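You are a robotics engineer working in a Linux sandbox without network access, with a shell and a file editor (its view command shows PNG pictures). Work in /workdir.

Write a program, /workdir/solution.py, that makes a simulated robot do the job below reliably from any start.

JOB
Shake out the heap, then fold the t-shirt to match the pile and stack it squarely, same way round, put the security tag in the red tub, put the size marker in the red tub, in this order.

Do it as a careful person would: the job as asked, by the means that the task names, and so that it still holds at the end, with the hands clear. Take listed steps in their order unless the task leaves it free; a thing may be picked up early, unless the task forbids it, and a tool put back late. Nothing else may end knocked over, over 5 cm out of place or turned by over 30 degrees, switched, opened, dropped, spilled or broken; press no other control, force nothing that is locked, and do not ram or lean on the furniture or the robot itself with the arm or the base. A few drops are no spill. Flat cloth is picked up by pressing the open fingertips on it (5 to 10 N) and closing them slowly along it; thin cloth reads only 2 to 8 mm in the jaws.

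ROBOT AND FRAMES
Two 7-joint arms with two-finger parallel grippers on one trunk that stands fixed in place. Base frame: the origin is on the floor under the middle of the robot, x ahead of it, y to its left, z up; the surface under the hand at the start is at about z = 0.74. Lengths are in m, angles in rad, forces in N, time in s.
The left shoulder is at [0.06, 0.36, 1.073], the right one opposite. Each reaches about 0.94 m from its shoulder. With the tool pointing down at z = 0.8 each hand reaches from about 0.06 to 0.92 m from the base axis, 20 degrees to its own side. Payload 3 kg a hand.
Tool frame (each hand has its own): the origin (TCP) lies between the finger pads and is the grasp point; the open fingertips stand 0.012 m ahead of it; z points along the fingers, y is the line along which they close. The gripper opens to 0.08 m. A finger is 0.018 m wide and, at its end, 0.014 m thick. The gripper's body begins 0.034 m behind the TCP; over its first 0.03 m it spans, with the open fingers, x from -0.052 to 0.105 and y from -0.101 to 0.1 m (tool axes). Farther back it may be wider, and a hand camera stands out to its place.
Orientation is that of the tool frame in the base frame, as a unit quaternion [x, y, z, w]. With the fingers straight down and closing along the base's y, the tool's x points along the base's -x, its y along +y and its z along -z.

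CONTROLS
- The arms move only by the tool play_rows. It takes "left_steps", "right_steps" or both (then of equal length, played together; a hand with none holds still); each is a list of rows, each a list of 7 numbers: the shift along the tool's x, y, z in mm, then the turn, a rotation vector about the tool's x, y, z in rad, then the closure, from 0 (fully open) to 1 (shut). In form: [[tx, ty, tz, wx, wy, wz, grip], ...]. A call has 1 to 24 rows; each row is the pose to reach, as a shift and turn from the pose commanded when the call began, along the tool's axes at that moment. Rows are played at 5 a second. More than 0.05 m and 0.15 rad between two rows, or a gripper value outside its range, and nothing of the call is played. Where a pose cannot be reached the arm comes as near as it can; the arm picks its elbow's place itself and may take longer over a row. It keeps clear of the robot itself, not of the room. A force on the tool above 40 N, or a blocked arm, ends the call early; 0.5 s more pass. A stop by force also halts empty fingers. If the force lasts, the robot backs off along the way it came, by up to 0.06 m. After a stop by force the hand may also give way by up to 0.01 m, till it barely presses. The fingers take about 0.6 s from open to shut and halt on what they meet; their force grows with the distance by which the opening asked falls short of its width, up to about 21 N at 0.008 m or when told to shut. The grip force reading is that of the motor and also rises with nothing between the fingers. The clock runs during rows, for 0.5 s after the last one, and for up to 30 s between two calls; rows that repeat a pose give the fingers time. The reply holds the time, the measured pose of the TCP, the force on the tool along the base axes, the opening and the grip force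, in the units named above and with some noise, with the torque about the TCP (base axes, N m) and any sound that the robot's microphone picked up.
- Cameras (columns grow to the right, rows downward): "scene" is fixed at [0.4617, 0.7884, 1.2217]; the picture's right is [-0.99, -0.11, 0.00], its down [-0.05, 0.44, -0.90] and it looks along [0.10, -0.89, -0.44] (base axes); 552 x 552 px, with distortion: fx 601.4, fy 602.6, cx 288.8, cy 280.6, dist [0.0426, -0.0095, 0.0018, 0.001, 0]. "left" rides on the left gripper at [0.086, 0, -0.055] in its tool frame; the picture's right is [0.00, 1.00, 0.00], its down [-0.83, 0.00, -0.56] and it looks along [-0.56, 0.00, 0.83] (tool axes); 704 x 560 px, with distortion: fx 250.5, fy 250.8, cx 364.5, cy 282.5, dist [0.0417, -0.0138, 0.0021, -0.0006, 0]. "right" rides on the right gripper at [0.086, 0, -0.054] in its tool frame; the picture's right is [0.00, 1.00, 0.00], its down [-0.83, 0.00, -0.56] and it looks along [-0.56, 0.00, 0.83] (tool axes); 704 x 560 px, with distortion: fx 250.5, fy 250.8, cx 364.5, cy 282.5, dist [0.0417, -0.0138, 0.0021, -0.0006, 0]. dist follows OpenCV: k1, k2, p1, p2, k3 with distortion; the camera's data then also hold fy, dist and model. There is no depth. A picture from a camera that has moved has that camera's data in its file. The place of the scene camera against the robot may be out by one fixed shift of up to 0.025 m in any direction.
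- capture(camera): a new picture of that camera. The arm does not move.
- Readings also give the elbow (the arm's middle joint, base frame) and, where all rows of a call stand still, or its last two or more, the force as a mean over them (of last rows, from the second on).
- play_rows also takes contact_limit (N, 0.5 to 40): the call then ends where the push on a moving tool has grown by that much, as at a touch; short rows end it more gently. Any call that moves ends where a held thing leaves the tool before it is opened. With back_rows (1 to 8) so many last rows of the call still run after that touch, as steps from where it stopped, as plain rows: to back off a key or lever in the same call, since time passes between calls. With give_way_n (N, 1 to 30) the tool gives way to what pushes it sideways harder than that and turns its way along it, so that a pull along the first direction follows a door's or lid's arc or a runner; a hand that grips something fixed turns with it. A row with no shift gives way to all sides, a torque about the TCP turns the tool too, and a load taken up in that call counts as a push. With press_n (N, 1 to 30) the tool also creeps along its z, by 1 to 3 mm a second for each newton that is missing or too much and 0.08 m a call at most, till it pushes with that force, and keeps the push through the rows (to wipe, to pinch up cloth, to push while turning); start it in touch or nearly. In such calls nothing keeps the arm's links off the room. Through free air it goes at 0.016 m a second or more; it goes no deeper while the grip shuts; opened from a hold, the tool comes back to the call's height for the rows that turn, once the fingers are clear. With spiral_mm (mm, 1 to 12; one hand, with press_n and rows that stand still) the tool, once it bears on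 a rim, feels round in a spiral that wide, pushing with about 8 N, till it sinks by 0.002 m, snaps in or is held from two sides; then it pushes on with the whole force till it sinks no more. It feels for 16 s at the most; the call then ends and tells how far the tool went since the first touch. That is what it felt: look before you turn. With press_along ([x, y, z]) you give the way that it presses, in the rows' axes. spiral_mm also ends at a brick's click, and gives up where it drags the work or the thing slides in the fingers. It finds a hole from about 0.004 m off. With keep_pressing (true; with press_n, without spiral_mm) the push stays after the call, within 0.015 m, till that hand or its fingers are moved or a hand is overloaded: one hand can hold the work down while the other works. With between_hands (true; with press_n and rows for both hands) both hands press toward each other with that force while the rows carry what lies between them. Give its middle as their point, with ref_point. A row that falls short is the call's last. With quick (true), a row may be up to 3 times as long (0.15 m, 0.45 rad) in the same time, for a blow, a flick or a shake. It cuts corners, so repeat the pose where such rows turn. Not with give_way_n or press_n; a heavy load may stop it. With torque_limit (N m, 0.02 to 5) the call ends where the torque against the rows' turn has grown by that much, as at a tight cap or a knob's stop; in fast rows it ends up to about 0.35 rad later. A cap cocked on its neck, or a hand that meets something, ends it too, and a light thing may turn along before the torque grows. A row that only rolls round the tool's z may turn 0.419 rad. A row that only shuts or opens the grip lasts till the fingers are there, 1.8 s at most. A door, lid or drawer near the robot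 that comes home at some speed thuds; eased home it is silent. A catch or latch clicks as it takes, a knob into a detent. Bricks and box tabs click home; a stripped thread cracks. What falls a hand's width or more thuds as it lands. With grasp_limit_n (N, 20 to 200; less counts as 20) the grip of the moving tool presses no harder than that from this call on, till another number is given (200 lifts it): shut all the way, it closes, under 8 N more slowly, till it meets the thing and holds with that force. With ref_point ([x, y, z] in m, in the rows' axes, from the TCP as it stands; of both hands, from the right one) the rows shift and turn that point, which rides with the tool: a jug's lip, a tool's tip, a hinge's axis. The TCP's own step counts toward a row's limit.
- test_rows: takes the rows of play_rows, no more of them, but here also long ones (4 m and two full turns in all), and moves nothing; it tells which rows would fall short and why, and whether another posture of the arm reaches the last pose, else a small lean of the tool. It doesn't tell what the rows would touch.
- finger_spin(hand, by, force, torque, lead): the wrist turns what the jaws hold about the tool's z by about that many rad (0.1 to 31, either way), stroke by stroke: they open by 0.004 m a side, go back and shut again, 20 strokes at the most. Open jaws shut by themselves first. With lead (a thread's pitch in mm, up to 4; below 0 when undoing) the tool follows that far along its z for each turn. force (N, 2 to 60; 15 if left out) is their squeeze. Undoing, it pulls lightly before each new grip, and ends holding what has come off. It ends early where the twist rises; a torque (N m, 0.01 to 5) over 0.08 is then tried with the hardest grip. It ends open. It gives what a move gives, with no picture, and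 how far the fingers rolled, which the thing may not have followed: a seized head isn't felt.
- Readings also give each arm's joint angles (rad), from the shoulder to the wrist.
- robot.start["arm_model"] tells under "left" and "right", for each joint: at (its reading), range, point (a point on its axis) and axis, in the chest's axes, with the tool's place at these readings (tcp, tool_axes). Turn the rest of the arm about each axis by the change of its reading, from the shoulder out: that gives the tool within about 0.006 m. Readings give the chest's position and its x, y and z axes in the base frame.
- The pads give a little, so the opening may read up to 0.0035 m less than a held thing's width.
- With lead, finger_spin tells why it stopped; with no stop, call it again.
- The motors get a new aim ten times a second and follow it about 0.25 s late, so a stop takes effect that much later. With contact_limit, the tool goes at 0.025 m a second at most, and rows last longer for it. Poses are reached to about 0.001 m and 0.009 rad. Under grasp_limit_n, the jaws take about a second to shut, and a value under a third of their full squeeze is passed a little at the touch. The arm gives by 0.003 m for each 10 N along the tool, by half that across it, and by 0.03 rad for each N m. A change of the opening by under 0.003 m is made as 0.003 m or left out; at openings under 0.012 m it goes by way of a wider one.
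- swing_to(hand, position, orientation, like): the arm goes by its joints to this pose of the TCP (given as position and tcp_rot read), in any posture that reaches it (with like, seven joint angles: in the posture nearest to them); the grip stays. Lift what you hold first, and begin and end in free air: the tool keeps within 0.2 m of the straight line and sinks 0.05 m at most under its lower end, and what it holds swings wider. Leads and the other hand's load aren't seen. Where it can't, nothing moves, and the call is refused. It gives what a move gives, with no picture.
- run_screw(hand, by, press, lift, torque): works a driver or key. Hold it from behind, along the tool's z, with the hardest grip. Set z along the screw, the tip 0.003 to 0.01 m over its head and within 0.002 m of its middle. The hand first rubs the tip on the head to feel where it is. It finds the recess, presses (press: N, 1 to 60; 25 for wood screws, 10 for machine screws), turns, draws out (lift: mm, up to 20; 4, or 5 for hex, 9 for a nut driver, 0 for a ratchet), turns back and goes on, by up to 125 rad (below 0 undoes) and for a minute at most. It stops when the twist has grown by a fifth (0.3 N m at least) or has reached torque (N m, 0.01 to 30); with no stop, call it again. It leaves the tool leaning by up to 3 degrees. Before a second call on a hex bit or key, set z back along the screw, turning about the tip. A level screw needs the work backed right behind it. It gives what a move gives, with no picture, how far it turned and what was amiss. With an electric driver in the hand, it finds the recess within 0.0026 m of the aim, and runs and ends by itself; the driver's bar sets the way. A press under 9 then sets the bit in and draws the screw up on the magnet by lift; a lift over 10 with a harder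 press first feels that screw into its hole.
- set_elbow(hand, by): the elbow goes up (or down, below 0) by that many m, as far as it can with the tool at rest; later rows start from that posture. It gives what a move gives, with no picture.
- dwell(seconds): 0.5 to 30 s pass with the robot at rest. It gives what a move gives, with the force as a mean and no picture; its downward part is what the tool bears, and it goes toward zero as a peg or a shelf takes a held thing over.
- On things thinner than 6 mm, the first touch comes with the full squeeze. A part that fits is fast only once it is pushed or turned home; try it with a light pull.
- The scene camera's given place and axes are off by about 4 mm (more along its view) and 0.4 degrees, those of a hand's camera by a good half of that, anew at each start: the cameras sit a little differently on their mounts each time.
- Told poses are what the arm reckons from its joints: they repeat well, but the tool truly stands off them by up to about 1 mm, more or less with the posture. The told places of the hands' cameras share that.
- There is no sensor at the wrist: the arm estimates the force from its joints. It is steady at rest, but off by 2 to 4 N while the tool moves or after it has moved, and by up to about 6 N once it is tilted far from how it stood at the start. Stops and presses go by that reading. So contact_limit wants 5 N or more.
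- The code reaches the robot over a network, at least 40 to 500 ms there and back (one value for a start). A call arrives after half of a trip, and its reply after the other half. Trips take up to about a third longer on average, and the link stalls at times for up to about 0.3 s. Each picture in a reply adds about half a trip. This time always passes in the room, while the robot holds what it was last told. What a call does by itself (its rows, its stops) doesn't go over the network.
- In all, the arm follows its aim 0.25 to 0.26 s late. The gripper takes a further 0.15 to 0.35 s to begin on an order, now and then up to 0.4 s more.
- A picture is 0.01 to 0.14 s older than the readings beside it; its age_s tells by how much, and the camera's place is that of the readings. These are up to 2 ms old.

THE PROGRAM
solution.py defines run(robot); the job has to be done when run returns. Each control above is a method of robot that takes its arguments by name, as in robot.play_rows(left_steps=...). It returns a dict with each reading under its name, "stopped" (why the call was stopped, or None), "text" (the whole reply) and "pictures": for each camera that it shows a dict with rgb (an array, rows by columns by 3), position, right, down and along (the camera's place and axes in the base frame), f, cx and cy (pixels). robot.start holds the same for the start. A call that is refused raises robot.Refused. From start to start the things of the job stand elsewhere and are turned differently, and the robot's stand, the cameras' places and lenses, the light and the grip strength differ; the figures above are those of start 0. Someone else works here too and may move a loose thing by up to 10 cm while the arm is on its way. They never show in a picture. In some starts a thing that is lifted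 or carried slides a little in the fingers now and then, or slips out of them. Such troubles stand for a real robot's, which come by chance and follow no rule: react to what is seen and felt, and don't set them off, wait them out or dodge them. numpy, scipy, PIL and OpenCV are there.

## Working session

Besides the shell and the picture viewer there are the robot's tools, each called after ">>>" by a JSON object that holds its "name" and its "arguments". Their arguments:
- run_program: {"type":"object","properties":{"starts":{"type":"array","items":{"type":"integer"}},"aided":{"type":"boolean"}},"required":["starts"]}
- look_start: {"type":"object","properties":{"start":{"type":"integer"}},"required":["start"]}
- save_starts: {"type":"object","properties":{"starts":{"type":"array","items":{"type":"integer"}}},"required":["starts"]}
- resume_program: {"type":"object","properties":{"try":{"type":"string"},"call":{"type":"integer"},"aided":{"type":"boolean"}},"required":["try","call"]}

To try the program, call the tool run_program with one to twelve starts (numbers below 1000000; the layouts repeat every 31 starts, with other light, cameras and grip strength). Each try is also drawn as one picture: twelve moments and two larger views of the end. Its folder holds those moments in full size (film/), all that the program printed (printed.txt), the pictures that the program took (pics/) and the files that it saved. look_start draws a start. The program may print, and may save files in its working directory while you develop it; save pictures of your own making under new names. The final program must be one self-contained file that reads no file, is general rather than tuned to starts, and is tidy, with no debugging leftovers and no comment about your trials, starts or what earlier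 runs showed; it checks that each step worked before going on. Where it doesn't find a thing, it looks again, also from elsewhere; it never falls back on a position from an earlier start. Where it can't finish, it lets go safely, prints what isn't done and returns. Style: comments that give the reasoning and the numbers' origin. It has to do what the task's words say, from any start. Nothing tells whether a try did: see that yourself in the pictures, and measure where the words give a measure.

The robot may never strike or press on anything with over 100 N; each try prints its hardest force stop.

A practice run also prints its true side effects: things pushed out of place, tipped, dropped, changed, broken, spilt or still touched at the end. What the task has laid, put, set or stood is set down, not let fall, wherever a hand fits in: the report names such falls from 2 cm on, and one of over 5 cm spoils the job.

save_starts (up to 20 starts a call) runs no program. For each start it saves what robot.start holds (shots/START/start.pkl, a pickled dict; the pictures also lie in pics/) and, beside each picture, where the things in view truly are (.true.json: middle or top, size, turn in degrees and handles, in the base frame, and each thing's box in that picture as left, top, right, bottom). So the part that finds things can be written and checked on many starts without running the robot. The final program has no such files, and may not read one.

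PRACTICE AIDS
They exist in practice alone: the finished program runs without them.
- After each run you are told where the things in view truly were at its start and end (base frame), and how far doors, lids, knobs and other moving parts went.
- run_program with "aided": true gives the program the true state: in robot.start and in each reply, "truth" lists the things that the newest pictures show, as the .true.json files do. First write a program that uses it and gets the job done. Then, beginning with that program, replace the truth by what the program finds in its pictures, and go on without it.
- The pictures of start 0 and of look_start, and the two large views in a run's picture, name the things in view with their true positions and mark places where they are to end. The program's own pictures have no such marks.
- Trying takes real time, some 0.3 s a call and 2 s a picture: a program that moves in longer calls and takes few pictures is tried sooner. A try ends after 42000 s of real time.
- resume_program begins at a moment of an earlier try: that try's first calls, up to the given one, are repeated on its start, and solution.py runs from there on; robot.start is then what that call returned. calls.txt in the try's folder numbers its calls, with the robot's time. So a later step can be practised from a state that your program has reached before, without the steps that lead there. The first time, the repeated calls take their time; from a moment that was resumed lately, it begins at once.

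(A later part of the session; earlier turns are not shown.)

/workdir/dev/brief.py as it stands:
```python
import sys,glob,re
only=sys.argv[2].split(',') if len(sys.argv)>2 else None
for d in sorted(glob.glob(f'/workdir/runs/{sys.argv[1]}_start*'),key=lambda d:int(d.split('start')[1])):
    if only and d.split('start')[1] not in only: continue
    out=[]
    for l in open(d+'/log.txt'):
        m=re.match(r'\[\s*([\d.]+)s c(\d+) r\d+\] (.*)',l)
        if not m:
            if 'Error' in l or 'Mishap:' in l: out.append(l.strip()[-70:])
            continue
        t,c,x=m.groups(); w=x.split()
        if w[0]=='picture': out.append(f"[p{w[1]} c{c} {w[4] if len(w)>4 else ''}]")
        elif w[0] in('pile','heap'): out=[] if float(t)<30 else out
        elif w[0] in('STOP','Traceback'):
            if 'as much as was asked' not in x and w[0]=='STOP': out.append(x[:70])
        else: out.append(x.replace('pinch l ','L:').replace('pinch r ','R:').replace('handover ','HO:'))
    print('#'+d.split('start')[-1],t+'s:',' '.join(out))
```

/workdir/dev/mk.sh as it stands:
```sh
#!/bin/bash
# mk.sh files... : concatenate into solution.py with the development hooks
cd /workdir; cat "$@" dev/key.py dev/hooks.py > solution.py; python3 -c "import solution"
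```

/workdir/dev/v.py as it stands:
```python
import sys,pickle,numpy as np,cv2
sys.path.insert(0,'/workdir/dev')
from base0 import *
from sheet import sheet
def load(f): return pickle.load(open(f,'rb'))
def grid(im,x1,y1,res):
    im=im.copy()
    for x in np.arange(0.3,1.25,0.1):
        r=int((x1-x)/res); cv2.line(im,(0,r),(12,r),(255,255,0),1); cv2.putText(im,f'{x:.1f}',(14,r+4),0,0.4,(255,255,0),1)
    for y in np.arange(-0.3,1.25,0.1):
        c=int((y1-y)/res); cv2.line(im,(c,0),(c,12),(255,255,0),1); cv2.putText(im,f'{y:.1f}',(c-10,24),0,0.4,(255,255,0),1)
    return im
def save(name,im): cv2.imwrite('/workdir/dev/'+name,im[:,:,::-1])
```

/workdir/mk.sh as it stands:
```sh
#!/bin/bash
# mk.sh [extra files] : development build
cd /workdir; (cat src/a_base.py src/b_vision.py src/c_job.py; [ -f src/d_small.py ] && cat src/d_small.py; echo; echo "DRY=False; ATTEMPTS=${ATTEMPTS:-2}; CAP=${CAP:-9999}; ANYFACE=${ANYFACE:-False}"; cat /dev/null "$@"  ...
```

>>> {"name": "run_program", "arguments": {"starts": [13,3], "aided": true}}

```text
start 13: the program ran to its end; ended at 64 s after 26 calls; force stops 0; side effects: none; picture: runs/027_start13/film.png
truly, at the start (base frame, m): blue t-shirt middle [0.669, 0.293, 0.77], its own corners (two of the hem, then the upper outer ends) [[0.598, 0.285, 0.742], [0.653, 0.291, 0.741], [0.705, 0.191, 0.741], [0.609, 0.368, 0.741]], the middle of its top edge [0.755, 0.266, 0.744], 20% lying open; security tag middle [0.596, -0.206, 0.749], turned -172.0 degrees; red tub top [0.626, -0.321, 0.743], turned 93.0 degrees; size marker middle [0.482, -0.253, 0.75], turned -22.0 degrees; folded blue t-shirt middle [0.583, -0.065, 0.771], turned -84.0 degrees; folded blue t-shirt middle [0.594, -0.057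, 0.75], turned -87.0 degrees; rim block pack middle [0.545, -0.599, 0.802], turned -85.0 degrees; red tub middle [0.626, -0.321, 0.762], turned 93.0 degrees; lint sheet pack middle [0.615, -0.599, 0.807], turned -86.0 degrees; lint sheet pack middle [0.545, -0.682, 0.807], turned -85.0 degrees; rim block pack middle [0.615, -0.682, 0.802], turned -94.0 degrees; display hook middle [0.735, -0.54, 0.807], turned -90.0 degrees
truly, at the end (base frame, m): blue t-shirt middle [0.76, 0.715, 0.764], its own corners (two of the hem, then the upper outer ends) [[0.706, 0.711, 0.77], [0.768, 0.746, 0.757], [0.699, 0.609, 0.779], [0.623, 0.68, 0.749]], the middle of its top edge [0.697, 0.649, 0.751], 24% lying open; security tag middle [0.596, -0.206, 0.749], turned -172.0 degrees; red tub top [0.626, -0.321, 0.743], turned 93.0 degrees; size marker middle [0.482, -0.253, 0.75], turned -22.0 degrees; folded blue t-shirt middle [0.583, -0.065, 0.771], turned -84.0 degrees; folded blue t-shirt middle [0.594, -0.057, 0.75], turned -87.0 degrees; clothes basket middle [0.866, -0.087, 0.765], turned -91.0 degrees; red tub middle [0.626, -0.321, 0.762], turned 93.0 degrees; rim block pack middle [0.545, -0.599, 0.802], turned -85.0 degrees; lint sheet pack middle [0.615, -0.599, 0.807], turned -86.0 degrees

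start 3: the program ran to its end; ended at 59 s after 26 calls; force stops 0; side effects: none; picture: runs/027_start3/film.png
truly, at the start (base frame, m): blue t-shirt middle [0.669, 0.493, 0.77], its own corners (two of the hem, then the upper outer ends) [[0.598, 0.485, 0.742], [0.653, 0.491, 0.741], [0.705, 0.391, 0.741], [0.609, 0.568, 0.741]], the middle of its top edge [0.756, 0.466, 0.744], 20% lying open; security tag middle [0.533, -0.047, 0.749], turned 75.0 degrees; red tub top [0.65, -0.057, 0.743], turned -85.0 degrees; size marker middle [0.549, -0.12, 0.75], turned -116.0 degrees; folded blue t-shirt middle [0.576, 0.174, 0.771], turned -79.0 degrees; folded blue t-shirt middle [0.587, 0.186, 0.75], turned -82.0 degrees; rim block pack middle [0.545, -0.399, 0.802], turned -85.0 degrees; lint sheet pack middle [0.615, -0.399, 0.807], turned -86.0 degrees; lint sheet pack middle [0.545, -0.482, 0.807], turned -86.0 degrees; red tub middle [0.65, -0.057, 0.762], turned -85.0 degrees; rim block pack middle [0.615, -0.482, 0.802], turned -94.0 degrees; display hook middle [0.735, -0.34, 0.807], turned -90.0 degrees; display hook middle [0.735, -0.4, 0.807], turned -90.0 degrees
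truly, at the end (base frame, m): blue t-shirt middle [0.753, 0.705, 0.763], its own corners (two of the hem, then the upper outer ends) [[0.688, 0.706, 0.761], [0.738, 0.747, 0.755], [0.75, 0.555, 0.745], [0.606, 0.673, 0.754]], the middle of its top edge [0.704, 0.648, 0.742], 26% lying open; security tag middle [0.533, -0.047, 0.749], turned 75.0 degrees; red tub top [0.65, -0.057, 0.743], turned -85.0 degrees; size marker middle [0.549, -0.12, 0.75], turned -116.0 degrees; folded blue t-shirt middle [0.576, 0.174, 0.771], turned -79.0 degrees; folded blue t-shirt middle [0.587, 0.186, 0.75], turned -82.0 degrees; rim block pack middle [0.545, -0.399, 0.802], turned -85.0 degrees; clothes basket middle [0.882, 0.107, 0.765], turned -87.0 degrees; lint sheet pack middle [0.615, -0.399, 0.807], turned -86.0 degrees; lint sheet pack middle [0.545, -0.482, 0.807], turned -86.0 degrees; red tub middle [0.65, -0.057, 0.762], turned -85.0 degrees; rim block pack middle [0.615, -0.482, 0.802], turned -94.0 degrees; display hook middle [0.735, -0.34, 0.807], turned -90.0 degrees; display hook middle [0.735, -0.4, 0.807], turned -90.0 degrees; display hook middle [0.735, -0.46, 0.807], turned -90.0 degrees
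```

```bash
cd /workdir && grep -h "FAIL\|ok pile" runs/027_*/log.txt; tail -3 runs/027_start13/moves.txt | cut -c1-300; ATTEMPTS=1 ANYFACE=True CAP=170 ./mk.sh
```

```text
[  63.5s c26 r215] ok pile
[  59.1s c26 r193] ok pile
24 55.6 {} | l n7 [0.6984, 0.0194, 0.911] gap 0.022 F [-1.6, 1.7, -1.0] q [0.312, 0.728, 0.236, 1.429, -0.195, 1.009, -0.845] | r n7 [0.6838, -0.1577, 0.8987] gap 0.022 F [-0.7, 0.1, 2.6] q [-0.661, 0.749, 0.904, 2.079, -0.75, 0.202, -3.323]
25 57.1 {} | r n4 [0.6336, -0.2786, 0.949] gap 0.022 F [0.1, -0.6, 0.1] q [-1.292, 0.803, 1.316, 2.307, -0.874, 0.374, -3.426]
26 63.5 {'hand': 'right'} | r n0 [0.4504, -0.2797, 1.0503] gap 0.022 F [-1.5, 1.3, 0.7] q [0.215, -0.433, -0.012, 2.573, -0.007, 1.002, 0.209]
```

>>> {"name": "run_program", "arguments": {"starts": [0,1,2,3,4,9,11,13,14,16,18,23], "aided": true}}

```text
start 0: the program ran to its end; ended at 203 s after 87 calls; force stops 0; side effects: none; picture: runs/028_start0/film.png
truly, at the start (base frame, m): blue t-shirt middle [0.651, 0.368, 0.77], its own corners (two of the hem, then the upper outer ends) [[0.722, 0.376, 0.742], [0.666, 0.369, 0.741], [0.615, 0.469, 0.741], [0.711, 0.292, 0.741]], the middle of its top edge [0.564, 0.394, 0.744], 20% lying open; security tag middle [0.487, -0.124, 0.749], turned 162.0 degrees; red tub top [0.598, -0.119, 0.743], turned -91.0 degrees; size marker middle [0.468, -0.172, 0.75], turned -82.0 degrees; lint sheet pack middle [0.615, -0.499, 0.807], turned -86.0 degrees; rim block pack middle [0.545, -0.499, 0.802], turned -85.0 degrees; display hook middle [0.735, -0.44, 0.807], turned -90.0 degrees; lint sheet pack middle [0.545, -0.582, 0.807], turned -85.0 degrees; display hook middle [0.735, -0.5, 0.807], turned -90.0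 degrees; rim block pack middle [0.615, -0.582, 0.802], turned -94.0 degrees; display hook middle [0.735, -0.56, 0.807], turned -90.0 degrees; red tub middle [0.598, -0.119, 0.762], turned -91.0 degrees; folded blue t-shirt middle [0.577, 0.088, 0.771], turned -82.0 degrees; folded blue t-shirt middle [0.589, 0.098, 0.75], turned -84.0 degrees
truly, at the end (base frame, m): blue t-shirt middle [0.627, 0.534, 0.746], its own corners (two of the hem, then the upper outer ends) [[0.784, 0.416, 0.776], [0.869, 0.62, 0.758], [0.596, 0.726, 0.741], [0.492, 0.548, 0.754]], the middle of its top edge [0.438, 0.55, 0.742], 72% lying open; security tag middle [0.487, -0.124, 0.749], turned 162.0 degrees; red tub top [0.598, -0.119, 0.743], turned -91.0 degrees; size marker middle [0.468, -0.172, 0.75], turned -82.0 degrees; rim block pack middle [0.545, -0.499, 0.802], turned -85.0 degrees; red tub middle [0.598, -0.119, 0.762], turned -91.0 degrees; lint sheet pack middle [0.615, -0.499, 0.807], turned -86.0 degrees; lint sheet pack middle [0.545, -0.582, 0.807], turned -85.0 degrees; rim block pack middle [0.615, -0.582, 0.802], turned -94.0 degrees; display hook middle [0.735, -0.44, 0.807], turned -90.0 degrees

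start 1: the program ran to its end; ended at 173 s after 69 calls; force stops 0; side effects: none; picture: runs/028_start1/film.png
truly, at the start (base frame, m): blue t-shirt middle [0.668, 0.393, 0.77], its own corners (two of the hem, then the upper outer ends) [[0.598, 0.385, 0.742], [0.653, 0.391, 0.741], [0.705, 0.291, 0.741], [0.609, 0.468, 0.741]], the middle of its top edge [0.755, 0.366, 0.744], 20% lying open; security tag middle [0.482, -0.1, 0.749], turned -159.0 degrees; red tub top [0.653, -0.163, 0.743], turned -90.0 degrees; size marker middle [0.545, -0.14, 0.75], turned 71.0 degrees; folded blue t-shirt middle [0.571, 0.076, 0.771], turned -96.0 degrees; folded blue t-shirt middle [0.581, 0.074, 0.75], turned -98.0 degrees; rim block pack middle [0.545, -0.499, 0.802], turned -85.0 degrees; lint sheet pack middle [0.615, -0.499, 0.807], turned -86.0 degrees; red tub middle [0.653, -0.163, 0.762], turned -90.0 degrees; lint sheet pack middle [0.545, -0.582, 0.807], turned -85.0 degrees; display hook middle [0.735, -0.44, 0.807], turned -90.0 degrees; rim block pack middle [0.615, -0.582, 0.802], turned -94.0 degrees; display hook middle [0.735, -0.5, 0.807], turned -90.0 degrees
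truly, at the end (base frame, m): blue t-shirt middle [0.644, 0.492, 0.746], its own corners (two of the hem, then the upper outer ends) [[0.857, 0.613, 0.756], [0.789, 0.334, 0.758], [0.481, 0.29, 0.749], [0.63, 0.67, 0.741]], the middle of its top edge [0.45, 0.542, 0.745], 85% lying open; security tag middle [0.482, -0.1, 0.749], turned -159.0 degrees; red tub top [0.653, -0.163, 0.743], turned -90.0 degrees; size marker middle [0.545, -0.14, 0.75], turned 71.0 degrees; rim block pack middle [0.545, -0.499, 0.802], turned -85.0 degrees; lint sheet pack middle [0.615, -0.499, 0.807], turned -86.0 degrees; red tub middle [0.653, -0.163, 0.762], turned -90.0 degrees; lint sheet pack middle [0.545, -0.582, 0.807], turned -85.0 degrees; rim block pack middle [0.615, -0.582, 0.802], turned -94.0 degrees; display hook middle [0.735, -0.44, 0.807], turned -90.0 degrees

start 2: the program ran to its end; ended at 204 s after 101 calls; force stops 0; side effects: none; picture: runs/028_start2/film.png
truly, at the start (base frame, m): blue t-shirt middle [0.651, 0.317, 0.77], its own corners (two of the hem, then the upper outer ends) [[0.722, 0.325, 0.742], [0.667, 0.319, 0.741], [0.615, 0.419, 0.741], [0.711, 0.242, 0.741]], the middle of its top edge [0.564, 0.344, 0.744], 20% lying open; security tag middle [0.466, -0.219, 0.751], turned -52.0 degrees; red tub top [0.627, -0.203, 0.743], turned -103.0 degrees; size marker middle [0.475, -0.136, 0.75], turned -128.0 degrees; folded blue t-shirt middle [0.576, 0.022, 0.771], turned -88.0 degrees; folded blue t-shirt middle [0.586, 0.027, 0.75], turned -90.0 degrees; rim block pack middle [0.545, -0.549, 0.802], turned -85.0 degrees; lint sheet pack middle [0.615, -0.549, 0.807], turned -86.0 degrees; red tub middle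 [0.627, -0.203, 0.762], turned -103.0 degrees; lint sheet pack middle [0.545, -0.632, 0.807], turned -86.0 degrees; display hook middle [0.735, -0.49, 0.807], turned -90.0 degrees; rim block pack middle [0.615, -0.632, 0.802], turned -94.0 degrees; display hook middle [0.735, -0.55, 0.807], turned -90.0 degrees; clothes basket middle [0.87, -0.071, 0.765], turned -86.0 degrees
truly, at the end (base frame, m): blue t-shirt middle [0.687, 0.353, 0.756], its own corners (two of the hem, then the upper outer ends) [[0.682, 0.401, 0.741], [0.649, 0.551, 0.742], [0.775, 0.476, 0.743], [0.617, 0.161, 0.777]], the middle of its top edge [0.679, 0.335, 0.767], 38% lying open; security tag middle [0.466, -0.219, 0.751], turned -52.0 degrees; red tub top [0.627, -0.203, 0.743], turned -103.0 degrees; size marker middle [0.475, -0.136, 0.75], turned -128.0 degrees; folded blue t-shirt middle [0.576, 0.022, 0.771], turned -88.0 degrees; folded blue t-shirt middle [0.586, 0.027, 0.75], turned -90.0 degrees; red tub middle [0.627, -0.203, 0.762], turned -103.0 degrees; clothes basket middle [0.87, -0.071, 0.765], turned -86.0 degrees

start 3: the program ran to its end; ended at 163 s after 79 calls; force stops 0; side effects: none; picture: runs/028_start3/film.png
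truly, at the start (base frame, m): blue t-shirt middle [0.669, 0.493, 0.77], its own corners (two of the hem, then the upper outer ends) [[0.598, 0.485, 0.742], [0.653, 0.491, 0.741], [0.705, 0.391, 0.741], [0.609, 0.568, 0.741]], the middle of its top edge [0.756, 0.466, 0.744], 20% lying open; security tag middle [0.533, -0.047, 0.749], turned 75.0 degrees; red tub top [0.65, -0.057, 0.743], turned -85.0 degrees; size marker middle [0.549, -0.12, 0.75], turned -116.0 degrees; folded blue t-shirt middle [0.576, 0.174, 0.771], turned -79.0 degrees; folded blue t-shirt middle [0.587, 0.186, 0.75], turned -82.0 degrees; rim block pack middle [0.545, -0.399, 0.802], turned -85.0 degrees; lint sheet pack middle [0.615, -0.399, 0.807], turned -86.0 degrees; lint sheet pack middle [0.545, -0.482, 0.807], turned -86.0 degrees; red tub middle [0.65, -0.057, 0.762], turned -85.0 degrees; rim block pack middle [0.615, -0.482, 0.802], turned -94.0 degrees; display hook middle [0.735, -0.34, 0.807], turned -90.0 degrees; display hook middle [0.735, -0.4, 0.807], turned -90.0 degrees
truly, at the end (base frame, m): blue t-shirt middle [0.657, 0.531, 0.745], its own corners (two of the hem, then the upper outer ends) [[0.818, 0.362, 0.757], [0.863, 0.667, 0.762], [0.593, 0.757, 0.741], [0.514, 0.391, 0.755]], the middle of its top edge [0.47, 0.533, 0.742], 85% lying open; security tag middle [0.533, -0.047, 0.749], turned 75.0 degrees; red tub top [0.65, -0.057, 0.743], turned -85.0 degrees; size marker middle [0.549, -0.12, 0.75], turned -116.0 degrees; rim block pack middle [0.545, -0.399, 0.802], turned -85.0 degrees; lint sheet pack middle [0.615, -0.399, 0.807], turned -86.0 degrees; lint sheet pack middle [0.545, -0.482, 0.807], turned -86.0 degrees; rim block pack middle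 [0.615, -0.482, 0.802], turned -94.0 degrees; display hook middle [0.735, -0.34, 0.807], turned -90.0 degrees; display hook middle [0.735, -0.4, 0.807], turned -90.0 degrees; red tub middle [0.65, -0.057, 0.762], turned -85.0 degrees; display hook middle [0.735, -0.46, 0.807], turned -90.0 degrees

start 4: the program ran to its end; ended at 166 s after 60 calls; force stops 0; side effects: none; picture: runs/028_start4/film.png
truly, at the start (base frame, m): blue t-shirt middle [0.668, 0.493, 0.77], its own corners (two of the hem, then the upper outer ends) [[0.598, 0.485, 0.742], [0.653, 0.491, 0.741], [0.705, 0.391, 0.741], [0.609, 0.568, 0.741]], the middle of its top edge [0.755, 0.466, 0.744], 20% lying open; security tag middle [0.517, -0.007, 0.751], turned -64.0 degrees; red tub top [0.577, -0.137, 0.743], turned -158.0 degrees; size marker middle [0.467, 0.004, 0.75], turned -133.0 degrees; folded blue t-shirt middle [0.567, 0.143, 0.771], turned -88.0 degrees; folded blue t-shirt middle [0.577, 0.148, 0.75], turned -90.0 degrees; red tub middle [0.577, -0.137, 0.762], turned -158.0 degrees; rim block pack middle [0.545, -0.399, 0.802], turned -85.0 degrees; lint sheet pack middle [0.615, -0.399, 0.807], turned -86.0 degrees; lint sheet pack middle [0.545, -0.482, 0.807], turned -85.0 degrees; display hook middle [0.735, -0.34, 0.807], turned -90.0 degrees; rim block pack middle [0.615, -0.482, 0.802], turned -94.0 degrees; clothes basket middle [0.865, 0.026, 0.765], turned -90.0 degrees; display hook middle [0.735, -0.4, 0.807], turned -90.0 degrees
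truly, at the end (base frame, m): blue t-shirt middle [0.636, 0.493, 0.745], its own corners (two of the hem, then the upper outer ends) [[0.871, 0.595, 0.762], [0.769, 0.338, 0.749], [0.488, 0.281, 0.752], [0.584, 0.725, 0.747]], the middle of its top edge [0.439, 0.53, 0.744], 88% lying open; security tag middle [0.517, -0.007, 0.751], turned -64.0 degrees; red tub top [0.577, -0.137, 0.743], turned -158.0 degrees; size marker middle [0.467, 0.004, 0.75], turned -133.0 degrees; rim block pack middle [0.545, -0.399, 0.802], turned -85.0 degrees; lint sheet pack middle [0.615, -0.399, 0.807], turned -86.0 degrees; lint sheet pack middle [0.545, -0.482, 0.807], turned -85.0 degrees; red tub middle [0.577, -0.137, 0.762], turned -158.0 degrees; rim block pack middle [0.615, -0.482, 0.802], turned -94.0 degrees; display hook middle [0.735, -0.34, 0.807], turned -90.0 degrees; display hook middle [0.735, -0.4, 0.807], turned -90.0 degrees; display hook middle [0.735, -0.46, 0.807], turned -90.0 degrees

start 9: the program ran to its end; ended at 170 s after 71 calls; force stops 0; side effects: none; picture: runs/028_start9/film.png
truly, at the start (base frame, m): blue t-shirt middle [0.669, 0.493, 0.77], its own corners (two of the hem, then the upper outer ends) [[0.598, 0.485, 0.742], [0.653, 0.491, 0.741], [0.705, 0.391, 0.741], [0.609, 0.568, 0.741]], the middle of its top edge [0.756, 0.466, 0.744], 20% lying open; security tag middle [0.509, -0.034, 0.749], turned 153.0 degrees; red tub top [0.636, -0.013, 0.743], turned -88.0 degrees; size marker middle [0.552, -0.113, 0.75], turned -162.0 degrees; lint sheet pack middle [0.615, -0.399, 0.807], turned -86.0 degrees; folded blue t-shirt middle [0.578, 0.186, 0.771], turned -84.0 degrees; rim block pack middle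 [0.545, -0.399, 0.802], turned -85.0 degrees; display hook middle [0.735, -0.34, 0.807], turned -90.0 degrees; display hook middle [0.735, -0.4, 0.807], turned -90.0 degrees; folded blue t-shirt middle [0.59, 0.195, 0.75], turned -87.0 degrees; rim block pack middle [0.615, -0.482, 0.802], turned -94.0 degrees; lint sheet pack middle [0.545, -0.482, 0.807], turned -86.0 degrees; display hook middle [0.735, -0.46, 0.807], turned -90.0 degrees; red tub middle [0.636, -0.013, 0.762], turned -88.0 degrees; clothes basket middle [0.877, 0.115, 0.765], turned -91.0 degrees
truly, at the end (base frame, m): blue t-shirt middle [0.644, 0.521, 0.745], its own corners (two of the hem, then the upper outer ends) [[0.864, 0.659, 0.76], [0.823, 0.389, 0.753], [0.51, 0.301, 0.746], [0.577, 0.722, 0.747]], the middle of its top edge [0.444, 0.542, 0.742], 86% lying open; security tag middle [0.509, -0.034, 0.749], turned 153.0 degrees; red tub top [0.636, -0.013, 0.743], turned -88.0 degrees; size marker middle [0.552, -0.113, 0.75], turned -162.0 degrees; rim block pack middle [0.545, -0.399, 0.802], turned -85.0 degrees; lint sheet pack middle [0.615, -0.399, 0.807], turned -86.0 degrees; lint sheet pack middle [0.545, -0.482, 0.807], turned -86.0 degrees; rim block pack middle [0.615, -0.482, 0.802], turned -94.0 degrees; display hook middle [0.735, -0.34, 0.807], turned -90.0 degrees; display hook middle [0.735, -0.4, 0.807], turned -90.0 degrees; red tub middle [0.636, -0.013, 0.762], turned -88.0 degrees; display hook middle [0.735, -0.46, 0.807], turned -90.0 degrees

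start 11: the program ran to its end; ended at 169 s after 73 calls; force stops 0; side effects: none; picture: runs/028_start11/film.png
truly, at the start (base frame, m): blue t-shirt middle [0.669, 0.393, 0.77], its own corners (two of the hem, then the upper outer ends) [[0.598, 0.385, 0.742], [0.653, 0.391, 0.741], [0.705, 0.291, 0.741], [0.609, 0.468, 0.741]], the middle of its top edge [0.756, 0.366, 0.744], 20% lying open; security tag middle [0.519, -0.183, 0.749], turned 98.0 degrees; red tub top [0.652, -0.127, 0.743], turned -102.0 degrees; size marker middle [0.54, -0.104, 0.75], turned 45.0 degrees; folded blue t-shirt middle [0.579, 0.122, 0.771], turned -82.0 degrees; rim block pack middle [0.545, -0.499, 0.802], turned -85.0 degrees; folded blue t-shirt middle [0.59, 0.132, 0.75], turned -85.0 degrees; lint sheet pack middle [0.615, -0.499, 0.807], turned -86.0 degrees; lint sheet pack middle [0.545, -0.582, 0.807], turned -86.0 degrees; display hook middle [0.735, -0.44, 0.807], turned -90.0 degrees; red tub middle [0.652, -0.127, 0.762], turned -102.0 degrees; rim block pack middle [0.615, -0.582, 0.802], turned -94.0 degrees; display hook middle [0.735, -0.5, 0.807], turned -90.0 degrees; display hook middle [0.735, -0.56, 0.807], turned -90.0 degrees
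truly, at the end (base frame, m): blue t-shirt middle [0.63, 0.495, 0.745], its own corners (two of the hem, then the upper outer ends) [[0.873, 0.607, 0.753], [0.766, 0.366, 0.757], [0.481, 0.282, 0.752], [0.562, 0.709, 0.741]], the middle of its top edge [0.433, 0.531, 0.746], 91% lying open; security tag middle [0.519, -0.183, 0.749], turned 98.0 degrees; red tub top [0.652, -0.127, 0.743], turned -102.0 degrees; size marker middle [0.54, -0.104, 0.75], turned 45.0 degrees; rim block pack middle [0.545, -0.499, 0.802], turned -85.0 degrees; lint sheet pack middle [0.615, -0.499, 0.807], turned -86.0 degrees; red tub middle [0.652, -0.127, 0.762], turned -102.0 degrees; lint sheet pack middle [0.545, -0.582, 0.807], turned -86.0 degrees; rim block pack middle [0.615, -0.582, 0.802], turned -94.0 degrees; display hook middle [0.735, -0.44, 0.807], turned -90.0 degrees

start 13: the program ran to its end; ended at 315 s after 156 calls; force stops 0; side effects: none; picture: runs/028_start13/film.png
truly, at the start (base frame, m): blue t-shirt middle [0.669, 0.293, 0.77], its own corners (two of the hem, then the upper outer ends) [[0.598, 0.285, 0.742], [0.653, 0.291, 0.741], [0.705, 0.191, 0.741], [0.609, 0.368, 0.741]], the middle of its top edge [0.755, 0.266, 0.744], 20% lying open; security tag middle [0.596, -0.206, 0.749], turned -172.0 degrees; red tub top [0.626, -0.321, 0.743], turned 93.0 degrees; size marker middle [0.482, -0.253, 0.75], turned -22.0 degrees; folded blue t-shirt middle [0.583, -0.065, 0.771], turned -84.0 degrees; folded blue t-shirt middle [0.594, -0.057, 0.75], turned -87.0 degrees; rim block pack middle [0.545, -0.599, 0.802], turned -85.0 degrees; red tub middle [0.626, -0.321, 0.762], turned 93.0 degrees; lint sheet pack middle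 [0.615, -0.599, 0.807], turned -86.0 degrees; lint sheet pack middle [0.545, -0.682, 0.807], turned -85.0 degrees; rim block pack middle [0.615, -0.682, 0.802], turned -94.0 degrees; display hook middle [0.735, -0.54, 0.807], turned -90.0 degrees
truly, at the end (base frame, m): blue t-shirt middle [0.612, 0.514, 0.745], its own corners (two of the hem, then the upper outer ends) [[0.797, 0.381, 0.747], [0.851, 0.586, 0.756], [0.561, 0.731, 0.754], [0.504, 0.548, 0.747]], the middle of its top edge [0.421, 0.524, 0.742], 75% lying open; security tag middle [0.596, -0.206, 0.749], turned -172.0 degrees; red tub top [0.626, -0.321, 0.743], turned 93.0 degrees; size marker middle [0.482, -0.253, 0.75], turned -22.0 degrees; red tub middle [0.626, -0.321, 0.762], turned 93.0 degrees; folded blue t-shirt middle [0.583, -0.065, 0.771], turned -84.0 degrees; folded blue t-shirt middle [0.594, -0.057, 0.75], turned -87.0 degrees; rim block pack middle [0.545, -0.599, 0.802], turned -85.0 degrees; lint sheet pack middle [0.615, -0.599, 0.807], turned -86.0 degrees

start 14: the program ran to its end; ended at 141 s after 60 calls; force stops 0; side effects: none; picture: runs/028_start14/film.png
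truly, at the start (base frame, m): blue t-shirt middle [0.669, 0.293, 0.77], its own corners (two of the hem, then the upper outer ends) [[0.598, 0.285, 0.742], [0.653, 0.291, 0.741], [0.705, 0.191, 0.741], [0.609, 0.368, 0.741]], the middle of its top edge [0.755, 0.266, 0.744], 20% lying open; security tag middle [0.482, -0.199, 0.749], turned 93.0 degrees; red tub top [0.655, -0.247, 0.743], turned -81.0 degrees; size marker middle [0.552, -0.274, 0.75], turned 7.0 degrees; rim block pack middle [0.545, -0.599, 0.802], turned -85.0 degrees; lint sheet pack middle [0.615, -0.599, 0.807], turned -86.0 degrees; folded blue t-shirt middle [0.582, -0.05, 0.771], turned -85.0 degrees; folded blue t-shirt middle [0.594, -0.042, 0.75], turned -87.0 degrees; red tub middle [0.655, -0.247, 0.762], turned -81.0 degrees; display hook middle [0.735, -0.54, 0.807], turned -90.0 degrees; lint sheet pack middle [0.545, -0.682, 0.807], turned -85.0 degrees; rim block pack middle [0.615, -0.682, 0.802], turned -94.0 degrees; display hook middle [0.735, -0.6, 0.807], turned -90.0 degrees; display hook middle [0.735, -0.66, 0.807], turned -90.0 degrees; clothes basket middle [0.885, -0.124, 0.765], turned -83.0 degrees
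truly, at the end (base frame, m): blue t-shirt middle [0.635, 0.501, 0.744], its own corners (two of the hem, then the upper outer ends) [[0.863, 0.631, 0.762], [0.792, 0.336, 0.758], [0.492, 0.284, 0.754], [0.567, 0.747, 0.746]], the middle of its top edge [0.436, 0.528, 0.743], 92% lying open; security tag middle [0.482, -0.199, 0.749], turned 93.0 degrees; red tub top [0.655, -0.247, 0.743], turned -81.0 degrees; size marker middle [0.552, -0.274, 0.75], turned 7.0 degrees; red tub middle [0.655, -0.247, 0.762], turned -81.0 degrees; folded blue t-shirt middle [0.582, -0.05, 0.771], turned -85.0 degrees; folded blue t-shirt middle [0.594, -0.042, 0.75], turned -87.0 degrees; rim block pack middle [0.545, -0.599, 0.802], turned -85.0 degrees; lint sheet pack middle [0.615, -0.599, 0.807], turned -86.0 degrees

start 16: the program ran to its end; ended at 204 s after 103 calls; force stops 0; side effects: none; picture: runs/028_start16/film.png
truly, at the start (base frame, m): blue t-shirt middle [0.651, 0.468, 0.77], its own corners (two of the hem, then the upper outer ends) [[0.722, 0.476, 0.742], [0.666, 0.469, 0.741], [0.615, 0.569, 0.741], [0.711, 0.392, 0.741]], the middle of its top edge [0.564, 0.494, 0.744], 20% lying open; security tag middle [0.464, -0.008, 0.749], turned 67.0 degrees; red tub top [0.634, -0.034, 0.743], turned -94.0 degrees; size marker middle [0.484, -0.105, 0.75], turned 106.0 degrees; rim block pack middle [0.545, -0.399, 0.802], turned -85.0 degrees; lint sheet pack middle [0.615, -0.399, 0.807], turned -86.0 degrees; red tub middle [0.634, -0.034, 0.762], turned -94.0 degrees; folded blue t-shirt middle [0.571, 0.157, 0.771], turned -93.0 degrees; display hook middle [0.735, -0.34, 0.807], turned -90.0 degrees; folded blue t-shirt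 middle [0.581, 0.157, 0.75], turned -96.0 degrees; lint sheet pack middle [0.545, -0.482, 0.807], turned -85.0 degrees; display hook middle [0.735, -0.4, 0.807], turned -90.0 degrees; rim block pack middle [0.615, -0.482, 0.802], turned -94.0 degrees; display hook middle [0.735, -0.46, 0.807], turned -90.0 degrees
truly, at the end (base frame, m): blue t-shirt middle [0.61, 0.51, 0.747], its own corners (two of the hem, then the upper outer ends) [[0.81, 0.424, 0.743], [0.833, 0.609, 0.756], [0.494, 0.526, 0.763], [0.508, 0.539, 0.747]], the middle of its top edge [0.429, 0.551, 0.742], 61% lying open; security tag middle [0.464, -0.008, 0.749], turned 67.0 degrees; red tub top [0.634, -0.034, 0.743], turned -94.0 degrees; size marker middle [0.484, -0.105, 0.75], turned 106.0 degrees; rim block pack middle [0.545, -0.399, 0.802], turned -85.0 degrees; lint sheet pack middle [0.615, -0.399, 0.807], turned -86.0 degrees; lint sheet pack middle [0.545, -0.482, 0.807], turned -85.0 degrees; rim block pack middle [0.615, -0.482, 0.802], turned -94.0 degrees; display hook middle [0.735, -0.34, 0.807], turned -90.0 degrees; display hook middle [0.735, -0.4, 0.807], turned -90.0 degrees; red tub middle [0.634, -0.034, 0.762], turned -94.0 degrees; display hook middle [0.735, -0.46, 0.807], turned -90.0 degrees

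start 18: the program ran to its end; ended at 175 s after 71 calls; force stops 0; side effects: tee is still touched; picture: runs/028_start18/film.png
truly, at the start (base frame, m): blue t-shirt middle [0.668, 0.443, 0.77], its own corners (two of the hem, then the upper outer ends) [[0.598, 0.435, 0.742], [0.653, 0.441, 0.741], [0.705, 0.341, 0.741], [0.609, 0.518, 0.741]], the middle of its top edge [0.755, 0.416, 0.744], 20% lying open; security tag middle [0.549, -0.125, 0.749], turned -131.0 degrees; red tub top [0.657, -0.056, 0.743], turned -90.0 degrees; size marker middle [0.485, -0.137, 0.75], turned 103.0 degrees; folded blue t-shirt middle [0.586, 0.181, 0.771], turned -96.0 degrees; lint sheet pack middle [0.615, -0.449, 0.807], turned -86.0 degrees; rim block pack middle [0.545, -0.449, 0.802], turned -85.0 degrees; folded blue t-shirt middle [0.596, 0.178, 0.75], turned -99.0 degrees; display hook middle [0.735, -0.39, 0.807], turned -90.0 degrees; display hook middle [0.735, -0.45, 0.807], turned -90.0 degrees; lint sheet pack middle [0.545, -0.532, 0.807], turned -85.0 degrees; rim block pack middle [0.615, -0.532, 0.802], turned -94.0 degrees; display hook middle [0.735, -0.51, 0.807], turned -90.0 degrees; red tub middle [0.657, -0.056, 0.762], turned -90.0 degrees
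truly, at the end (base frame, m): blue t-shirt middle [0.66, 0.399, 0.754], its own corners (two of the hem, then the upper outer ends) [[0.84, 0.567, 0.748], [0.674, 0.593, 0.742], [0.476, 0.365, 0.741], [0.625, 0.383, 0.746]], the middle of its top edge [0.625, 0.202, 0.789], 60% lying open; security tag middle [0.549, -0.125, 0.749], turned -131.0 degrees; red tub top [0.657, -0.056, 0.743], turned -90.0 degrees; size marker middle [0.485, -0.137, 0.75], turned 103.0 degrees; folded blue t-shirt middle [0.596, 0.178, 0.75], turned -99.0 degrees; folded blue t-shirt middle [0.586, 0.181, 0.771], turned -96.0 degrees; red tub middle [0.657, -0.056, 0.762], turned -90.0 degrees; clothes basket middle [0.88, 0.066, 0.765], turned -93.0 degrees
EXC 
    ~~~~~~~~~~~~~^^
  File "solution.py", line 633, in open_out
    T_cap()  #dev
    ~~~~~^^
  File "solution.py", line 902, in T_cap
    if _NOW['t']>CAP: raise RuntimeError('cap')
                      ^^^^^^^^^^^^^^^^^^^^^^^^^
RuntimeError: cap

start 23: the program ran to its end; ended at 156 s after 71 calls; force stops 0; side effects: none; picture: runs/028_start23/film.png
truly, at the start (base frame, m): blue t-shirt middle [0.719, 0.293, 0.77], its own corners (two of the hem, then the upper outer ends) [[0.648, 0.285, 0.742], [0.703, 0.291, 0.741], [0.755, 0.191, 0.741], [0.659, 0.368, 0.741]], the middle of its top edge [0.805, 0.266, 0.744], 20% lying open; security tag middle [0.529, -0.294, 0.749], turned -143.0 degrees; red tub top [0.641, -0.194, 0.743], turned -96.0 degrees; size marker middle [0.531, -0.234, 0.75], turned 10.0 degrees; folded blue t-shirt middle [0.617, 0.004, 0.771], turned -94.0 degrees; folded blue t-shirt middle [0.627, 0.003, 0.75], turned -97.0 degrees; red tub middle [0.641,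 -0.194, 0.762], turned -96.0 degrees; rim block pack middle [0.595, -0.599, 0.802], turned -85.0 degrees; lint sheet pack middle [0.665, -0.599, 0.807], turned -86.0 degrees
truly, at the end (base frame, m): blue t-shirt middle [0.644, 0.49, 0.744], its own corners (two of the hem, then the upper outer ends) [[0.783, 0.335, 0.751], [0.881, 0.609, 0.758], [0.578, 0.687, 0.741], [0.501, 0.274, 0.751]], the middle of its top edge [0.458, 0.521, 0.727], 85% lying open; security tag middle [0.529, -0.294, 0.749], turned -143.0 degrees; red tub top [0.641, -0.194, 0.743], turned -96.0 degrees; size marker middle [0.531, -0.234, 0.75], turned 10.0 degrees; red tub middle [0.641, -0.194, 0.762], turned -96.0 degrees; folded blue t-shirt middle [0.617, 0.004, 0.771], turned -94.0 degrees; rim block pack middle [0.595, -0.599, 0.802], turned -85.0 degrees
```

```bash
cd /workdir; python3 dev/brief.py 028 | sed 's/\[p[0-9]* c[0-9]* /[/g' | cut -c1-1300
```

```text
#0 202.6s: [0.3] L:s3:0 g2.7 HO:g4.8 [0.4] L:s2:1/h1:5 g3.7 taut 0.33 0.416  [0.67] wide area 0.104 depths 0.26 0.24 hem -0.0 [0.7] hem 0.0 [0.442 0.372] [0.582 0.638] R:h0:1 g3.7 L:h1:2 g3.4 [0.95] fit 0.032 [0.44  0.556] -0.5 area 0.141 stroke [0.77 0.38] [0.05 0.1 ] 0.28 [0.94] fit 0.033 [0.444 0.548] -0.2 area 0.14 [0.94] seams 0.105 0.073 h0-left neck [0.444 0.556] profile 1 [67, 65, 65, 137, 152, 100] L:s3:1 g3.1 [0.75] profile 1 [45, 38, -1, 6, 18, 28] L:n:11 g2.4 [0.75] profile 1 [45, 42, 4, 8, 14, 18] L:h0:0 g2.4 [0.68] profile 1 [-27, -9, -5, 8, 18, 25] L:s3:11 g4.1 [0.72] MISHAP a side could not be folded in
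#1 173.3s: [0.31] L:s2:1 g2.2 HO:g5.9 [0.38] L:h0:1 g3.9 taut 0.35 0.416  [0.66] wide area 0.1 depths 0.22 0.26 hem 14.9 L:s3:1 g3.9 taut 0.35 0.415  [0.69] wide area 0.101 depths 0.25 0.25 hem -0.0 [0.72] hem 0.0 [0.454 0.376] [0.576 0.648] R:h1:1 g2.8 L:h0:2 g3.9 [0.89] fit 0.073 [0.434 0.551] -0.47 area 0.129 stroke [0.77 0.38] [0.05 0.1 ] 0.26 [0.85] fit 0.114 [0.446 0.518] -0.15 area 0.123 MISHAP the left hand fell short
#2 204.2s: [0.29] L:n:2 g0.0 [0.29] L:n:2/s2:7 g0.0 [0.29] L:n:2/s2:7 g2.0 HO:g4.0 [0.29] L:h0:1/h1:6 g3.3 taut 0.31 0.414  [0.45] wide area 0.071 depths 0.11 0.16 hem 11.2 L:h1:1 g2.4 taut 0.3 0.412  [0.51] wide area 0.083 depths 0.19 0.14 hem 24.8 [0.54] L:s3:2/s2:7 g3.7 HO:g4.6 [0.35] L:h1:1/s2:7 g3.1 taut 0.35 0.412  [0.51] wide area 0.086 depths 0.17 0.18 hem 19.7 L:s2:0 g3.7 taut 0.3 0.416  [0.32] wide area 0.052 depths 0.1 0.0 hem 28.0 [0.38] MISHAP the place to pinch is too near the other hand
#3 162.6s: [0.32] L:s3:0/h0:6 g3.7 HO:g3.7 [0.28] L:h1:3 g2.2 taut 0.32 0.414  [0.55] wide area 0.076 depths 0.21 0.22 hem 15.4 L:s2:1 g3.3 taut 0.33 0.415  [0.51] wide area 0.072 depths 0.22 0.18 hem 0.6 [0.53] hem 1.0 [0.488 0.376] [0.658 0.628] R:h0:2 g3.3 L:h1:1 g2.2 [0.84] fit 0.063 [0.41  0.555] -0.47 area 0.121 stroke [0.74 0.38] [0.07 0.14] 0.26 [0.83] fit 0.123 [0.464 0.529] -0.02 area 0.122 stroke [0.59 0.72] [0.   0.03] 0.0 [0.83] fit 0.123 [0.464 0.525] -0.02 area 0.123 stroke [0.59 0.72] [0.   0.03] 0.0 [0.85] fit 0.12 [0.464 0.546] -0.05 area 0.126 MISHAP the left hand fell short
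#4 165.8s: [0.36] L:s2:1 g2.4 HO:g5.8 [0.26] L:s3:1/h0:3 g3.7 taut 0.35 0.417  [0.69] wide area 0.105 depths 0.27 0.26 hem 0.2 [0.71] hem 0.2 [0.444 0.386] [0.57  0.666] R:h1:1 g4.1 L:h0:1 g4.4 [0.9] fit 0.055 [0.426 0.555] -0.47 area 0.135 stroke [0.76 0.38] [0.05 0.09] 0.26 [0.88] fit 0.091 [0.449 0.533] -0.22 area 0.134 MISHAP the left hand fell short
#9 170.2s: [0.31] L:s2:1 g2.6 HO:g4.6 [0.34] L:h0:1 g4.1 taut 0.35 0.416  [0.61] wide area 0.083 depths 0.21 0.25 hem 11.5 L:s3:1 g2.6 taut 0.34 0.416  [0.63] wide area 0.09 depths 0.25 0.24 hem -0.0 [0.66] hem 0.0 [0.458 0.366] [0.576 0.642] R:h1:1 g7.2 L:h0:2 g5.5 [0.92] fit 0.031 [0.435 0.56 ] -0.52 area 0.131 stroke [0.76 0.37] [0.06 0.15] 0.3 [0.86] fit 0.111 [0.444 0.53 ] -0.05 area 0.126 MISHAP the left hand fell short
#11 168.5s: [0.34] L:s2:1/n:6 g2.1 HO:g3.8 [0.34] L:h0:1 g1.8 taut 0.34 0.418  [0.62] wide area 0.093 depths 0.24 0.25 hem 13.1 L:s3:1 g2.4 taut 0.35 0.415  [0.69] wide area 0.103 depths 0.27 0.28 hem 0.0 [0.71] hem 0.0 [0.432 0.37 ] [0.544 0.654] R:h1:1 g2.4 L:h0:1 g2.4 [0.91] fit 0.041 [0.426 0.546] -0.42 area 0.135 stroke [0.77 0.39] [0.05 0.08] 0.23 [0.93] fit 0.042 [0.434 0.545] -0.37 area 0.139 stroke [0.78 0.41] [0.03 0.07] 0.19 [0.91] fit 0.06 [0.44  0.532] -0.2 area 0.136 MISHAP the left hand fell short
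#13 315.4s: [0.35] L:s3:0 g3.6 HO:g3.4 [0.32] L:h1:4 g3.2 taut 0.34 0.416  [0.66] wide area 0.107 depths 0.23 0.12 hem 15.4 [0.74] L:n:5 g2.2 HO:g5.2 [0.32] L:h0:0 g4.1 taut 0.3 0.392 stop [0.44] wide area 0.069 depths 0.18 0.11 hem 31.4 [0.47] L:s3:1 g3.2 HO:g5.0 [0.3] L:h1:1 g2.7 taut 0.35 0.415  [0.51] wide area 0.084 depths 0.18 0.21 hem 25.6 L:s2:0 g3.1 taut 0.33 0.415  [0.61] wide area 0.099 depths 0.24 0.23 hem 0.5 [0.66] hem 0.0 [0.468 0.354] [0.594 0.636] R:h0:0 g3.5 L:h1:1 g3.4 [0.96] fit 0.017 [0.438 0.539] -0.47 area 0.143 stroke [0.77 0.37] [0.04 0.11] 0.26 [0.97] fit 0.033 [0.446 0.53 ] -0.15 area 0.145 [0.97] seams 0.083 0.063 h0-left neck [0.441 0.522] profile 1 [63, 66, 68, 141, 164, 113] L:s3:0 g2.1 [0.74] profile 1 [0, 2, 3, 9, 19, 27] L:n:13 g3.6 [0.75] profile 1 [6, 13, 15, 16, 17, 23] L:s3:13 g3.6 [0.76] profile 1 [20, 25, 24, 20, 15, 21] L:s3:14 g3.5 [0.75] MISHAP a side could not be folded in
#14 141.2s: [0.3] L:s2:0 g2.1 HO:g4.6 [0.31] L:s3:1/h0:7 g3.8 taut 0.35 0.415  [0.68] wide area 0.106 depths 0.26 0.25 hem 0.3 [0.71] hem 0.2 [0.444 0.384] [0.578 0.66 ] R:h1:1 g3.5 L:h0:2 g2.4 [0.91] fit 0.041 [0.42  0.547] -0.45 area 0.137 stroke [0.76 0.38] [0.06 0.09] 0.24 [0.92] fit 0.056 [0.438 0.526] -0.15 area 0.139 MISHAP the left hand fell short
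#16 203.7s: [0.29] L:s3:0 g2.1 HO:g4.2 [0.38] L:s2:1 g2.4 taut 0.35 0.416  [0.67] wide area 0.102 depths 0.27 0.27 hem 0.0 [0.69] hem 0.0 [0.434 0.368] [0.548 0.648] R:h0:0 g3.2 L:h1:2 g2.1 [0.97] fit 0.028 [0.44  0.551] -0.45 area 0.148 stroke [0.78 0.39] [0.04 0.1 ] 0.24 [0.98] fit 0.04 [0.44 0.54] -0.2 area 0.149 [0.98] seams 0.08 0.069 h0-left neck [0.435 0.546] profile 1 [63, 69, 70, 137, 158, 114] L:s3:0 g1.8 [0.76] profile 1 [-3, 2, 5, 10, 20, 27] L:s3:11 g3.2 [0.77] profile 1 [9, 15, 18, 17, 18, 23] profile -1 [56, 62, 71, 146, 159, 94] L:s2:1 g1.8 [0.59] profile -1 [48, 32, 11, 17, 24, 27] L:s3:9 g3.5 [0.6] profile -1 [58, 51, 18, 13, 19, 30] L:s3:10 g3.8 [0.6] profile -1 [58, 51, 18, 17, 24, 24] L:s3:9 g3.5 [0.61] MISHAP a side could not be folded in
#18 174.7s: [0.28] L:s2:0/n:4 g3.3 HO:g6.6 [0.29] L:h0:2 g4.0 taut 0.32 0.416  [0.55] wide area 0.074 depths 0.19 0.06 hem 6.4 [0.58] L:n:4 g2.3 HO:g3.6 [0.32] L:h1:1/h0:3 g3.0 taut 0.32 0.419  [0.58] wide area 0.078 depths 0.24 0.16 hem 39.4 [0.6] L:s2:2 g3.6 if _NOW['t']>CAP: raise RuntimeError('cap') RuntimeError: cap
#23 155.8s: [0.32] L:s3:0/h0:7 g2.8 HO:g4.0 [0.4] L:h1:2 g3.4 taut 0.34 0.414  [0.55] wide area 0.089 depths 0.18 0.16 hem 30.4 L:s2:0 g2.3 taut 0.34 0.413  [0.6] wide area 0.095 depths 0.24 0.23 hem 0.0 [0.64] hem -0.0 [0.462 0.35 ] [0.576 0.624] R:h0:1 g4.2 L:h1:1 g2.8 [0.77] fit 0.134 [0.416 0.538] -0.4 area 0.113 stroke [0.76 0.39] [0.05 0.08] 0.21 [0.85] fit 0.104 [0.454 0.517] -0.12 area 0.127 MISHAP the left hand fell short
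```

```bash
cd /workdir && python3 dev/tp.py o.png 5 0.002 028:1,4,9,11,14:L2 028:1,4,9,11,14:L1 028:3:L4,L3,L1 028:23:L2,L1
```

```text
(no output)
```

View /workdir/dev/o.png

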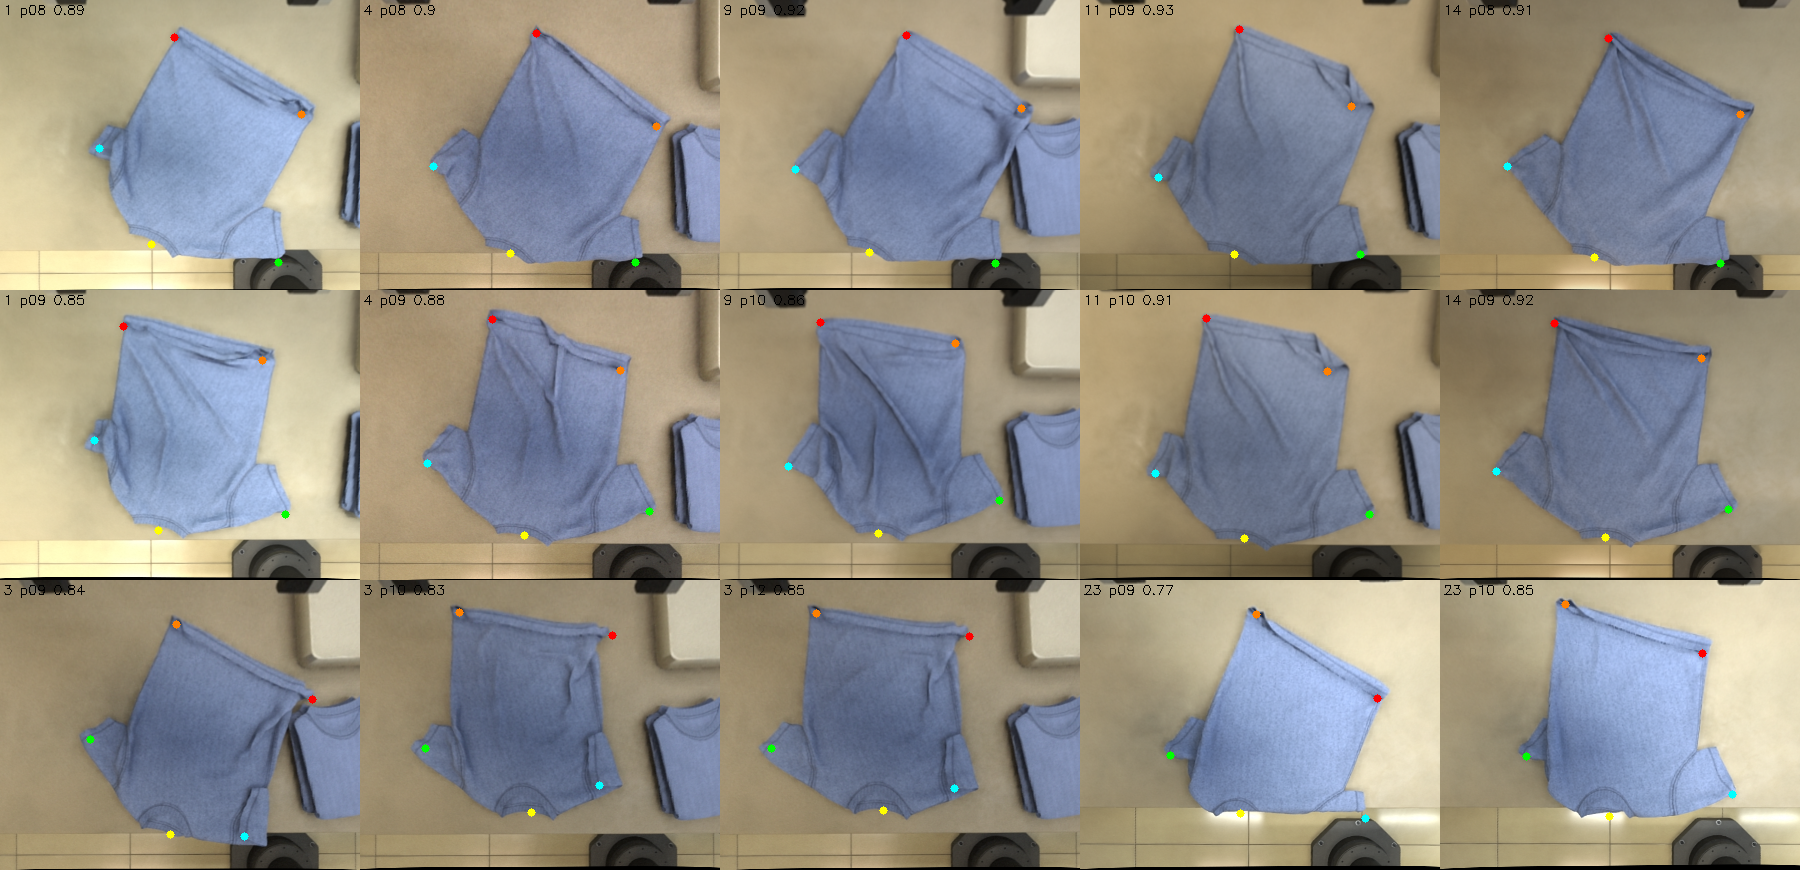

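```bash
cd /workdir && python3 dev/tp.py o.png 5 0.002 028:0:L7,L6,L4,L3,L1 028:13:L7,L6,L4,L3,L1 028:16:L9,L8,L6,L4,L1
```

```text
(no output)
```

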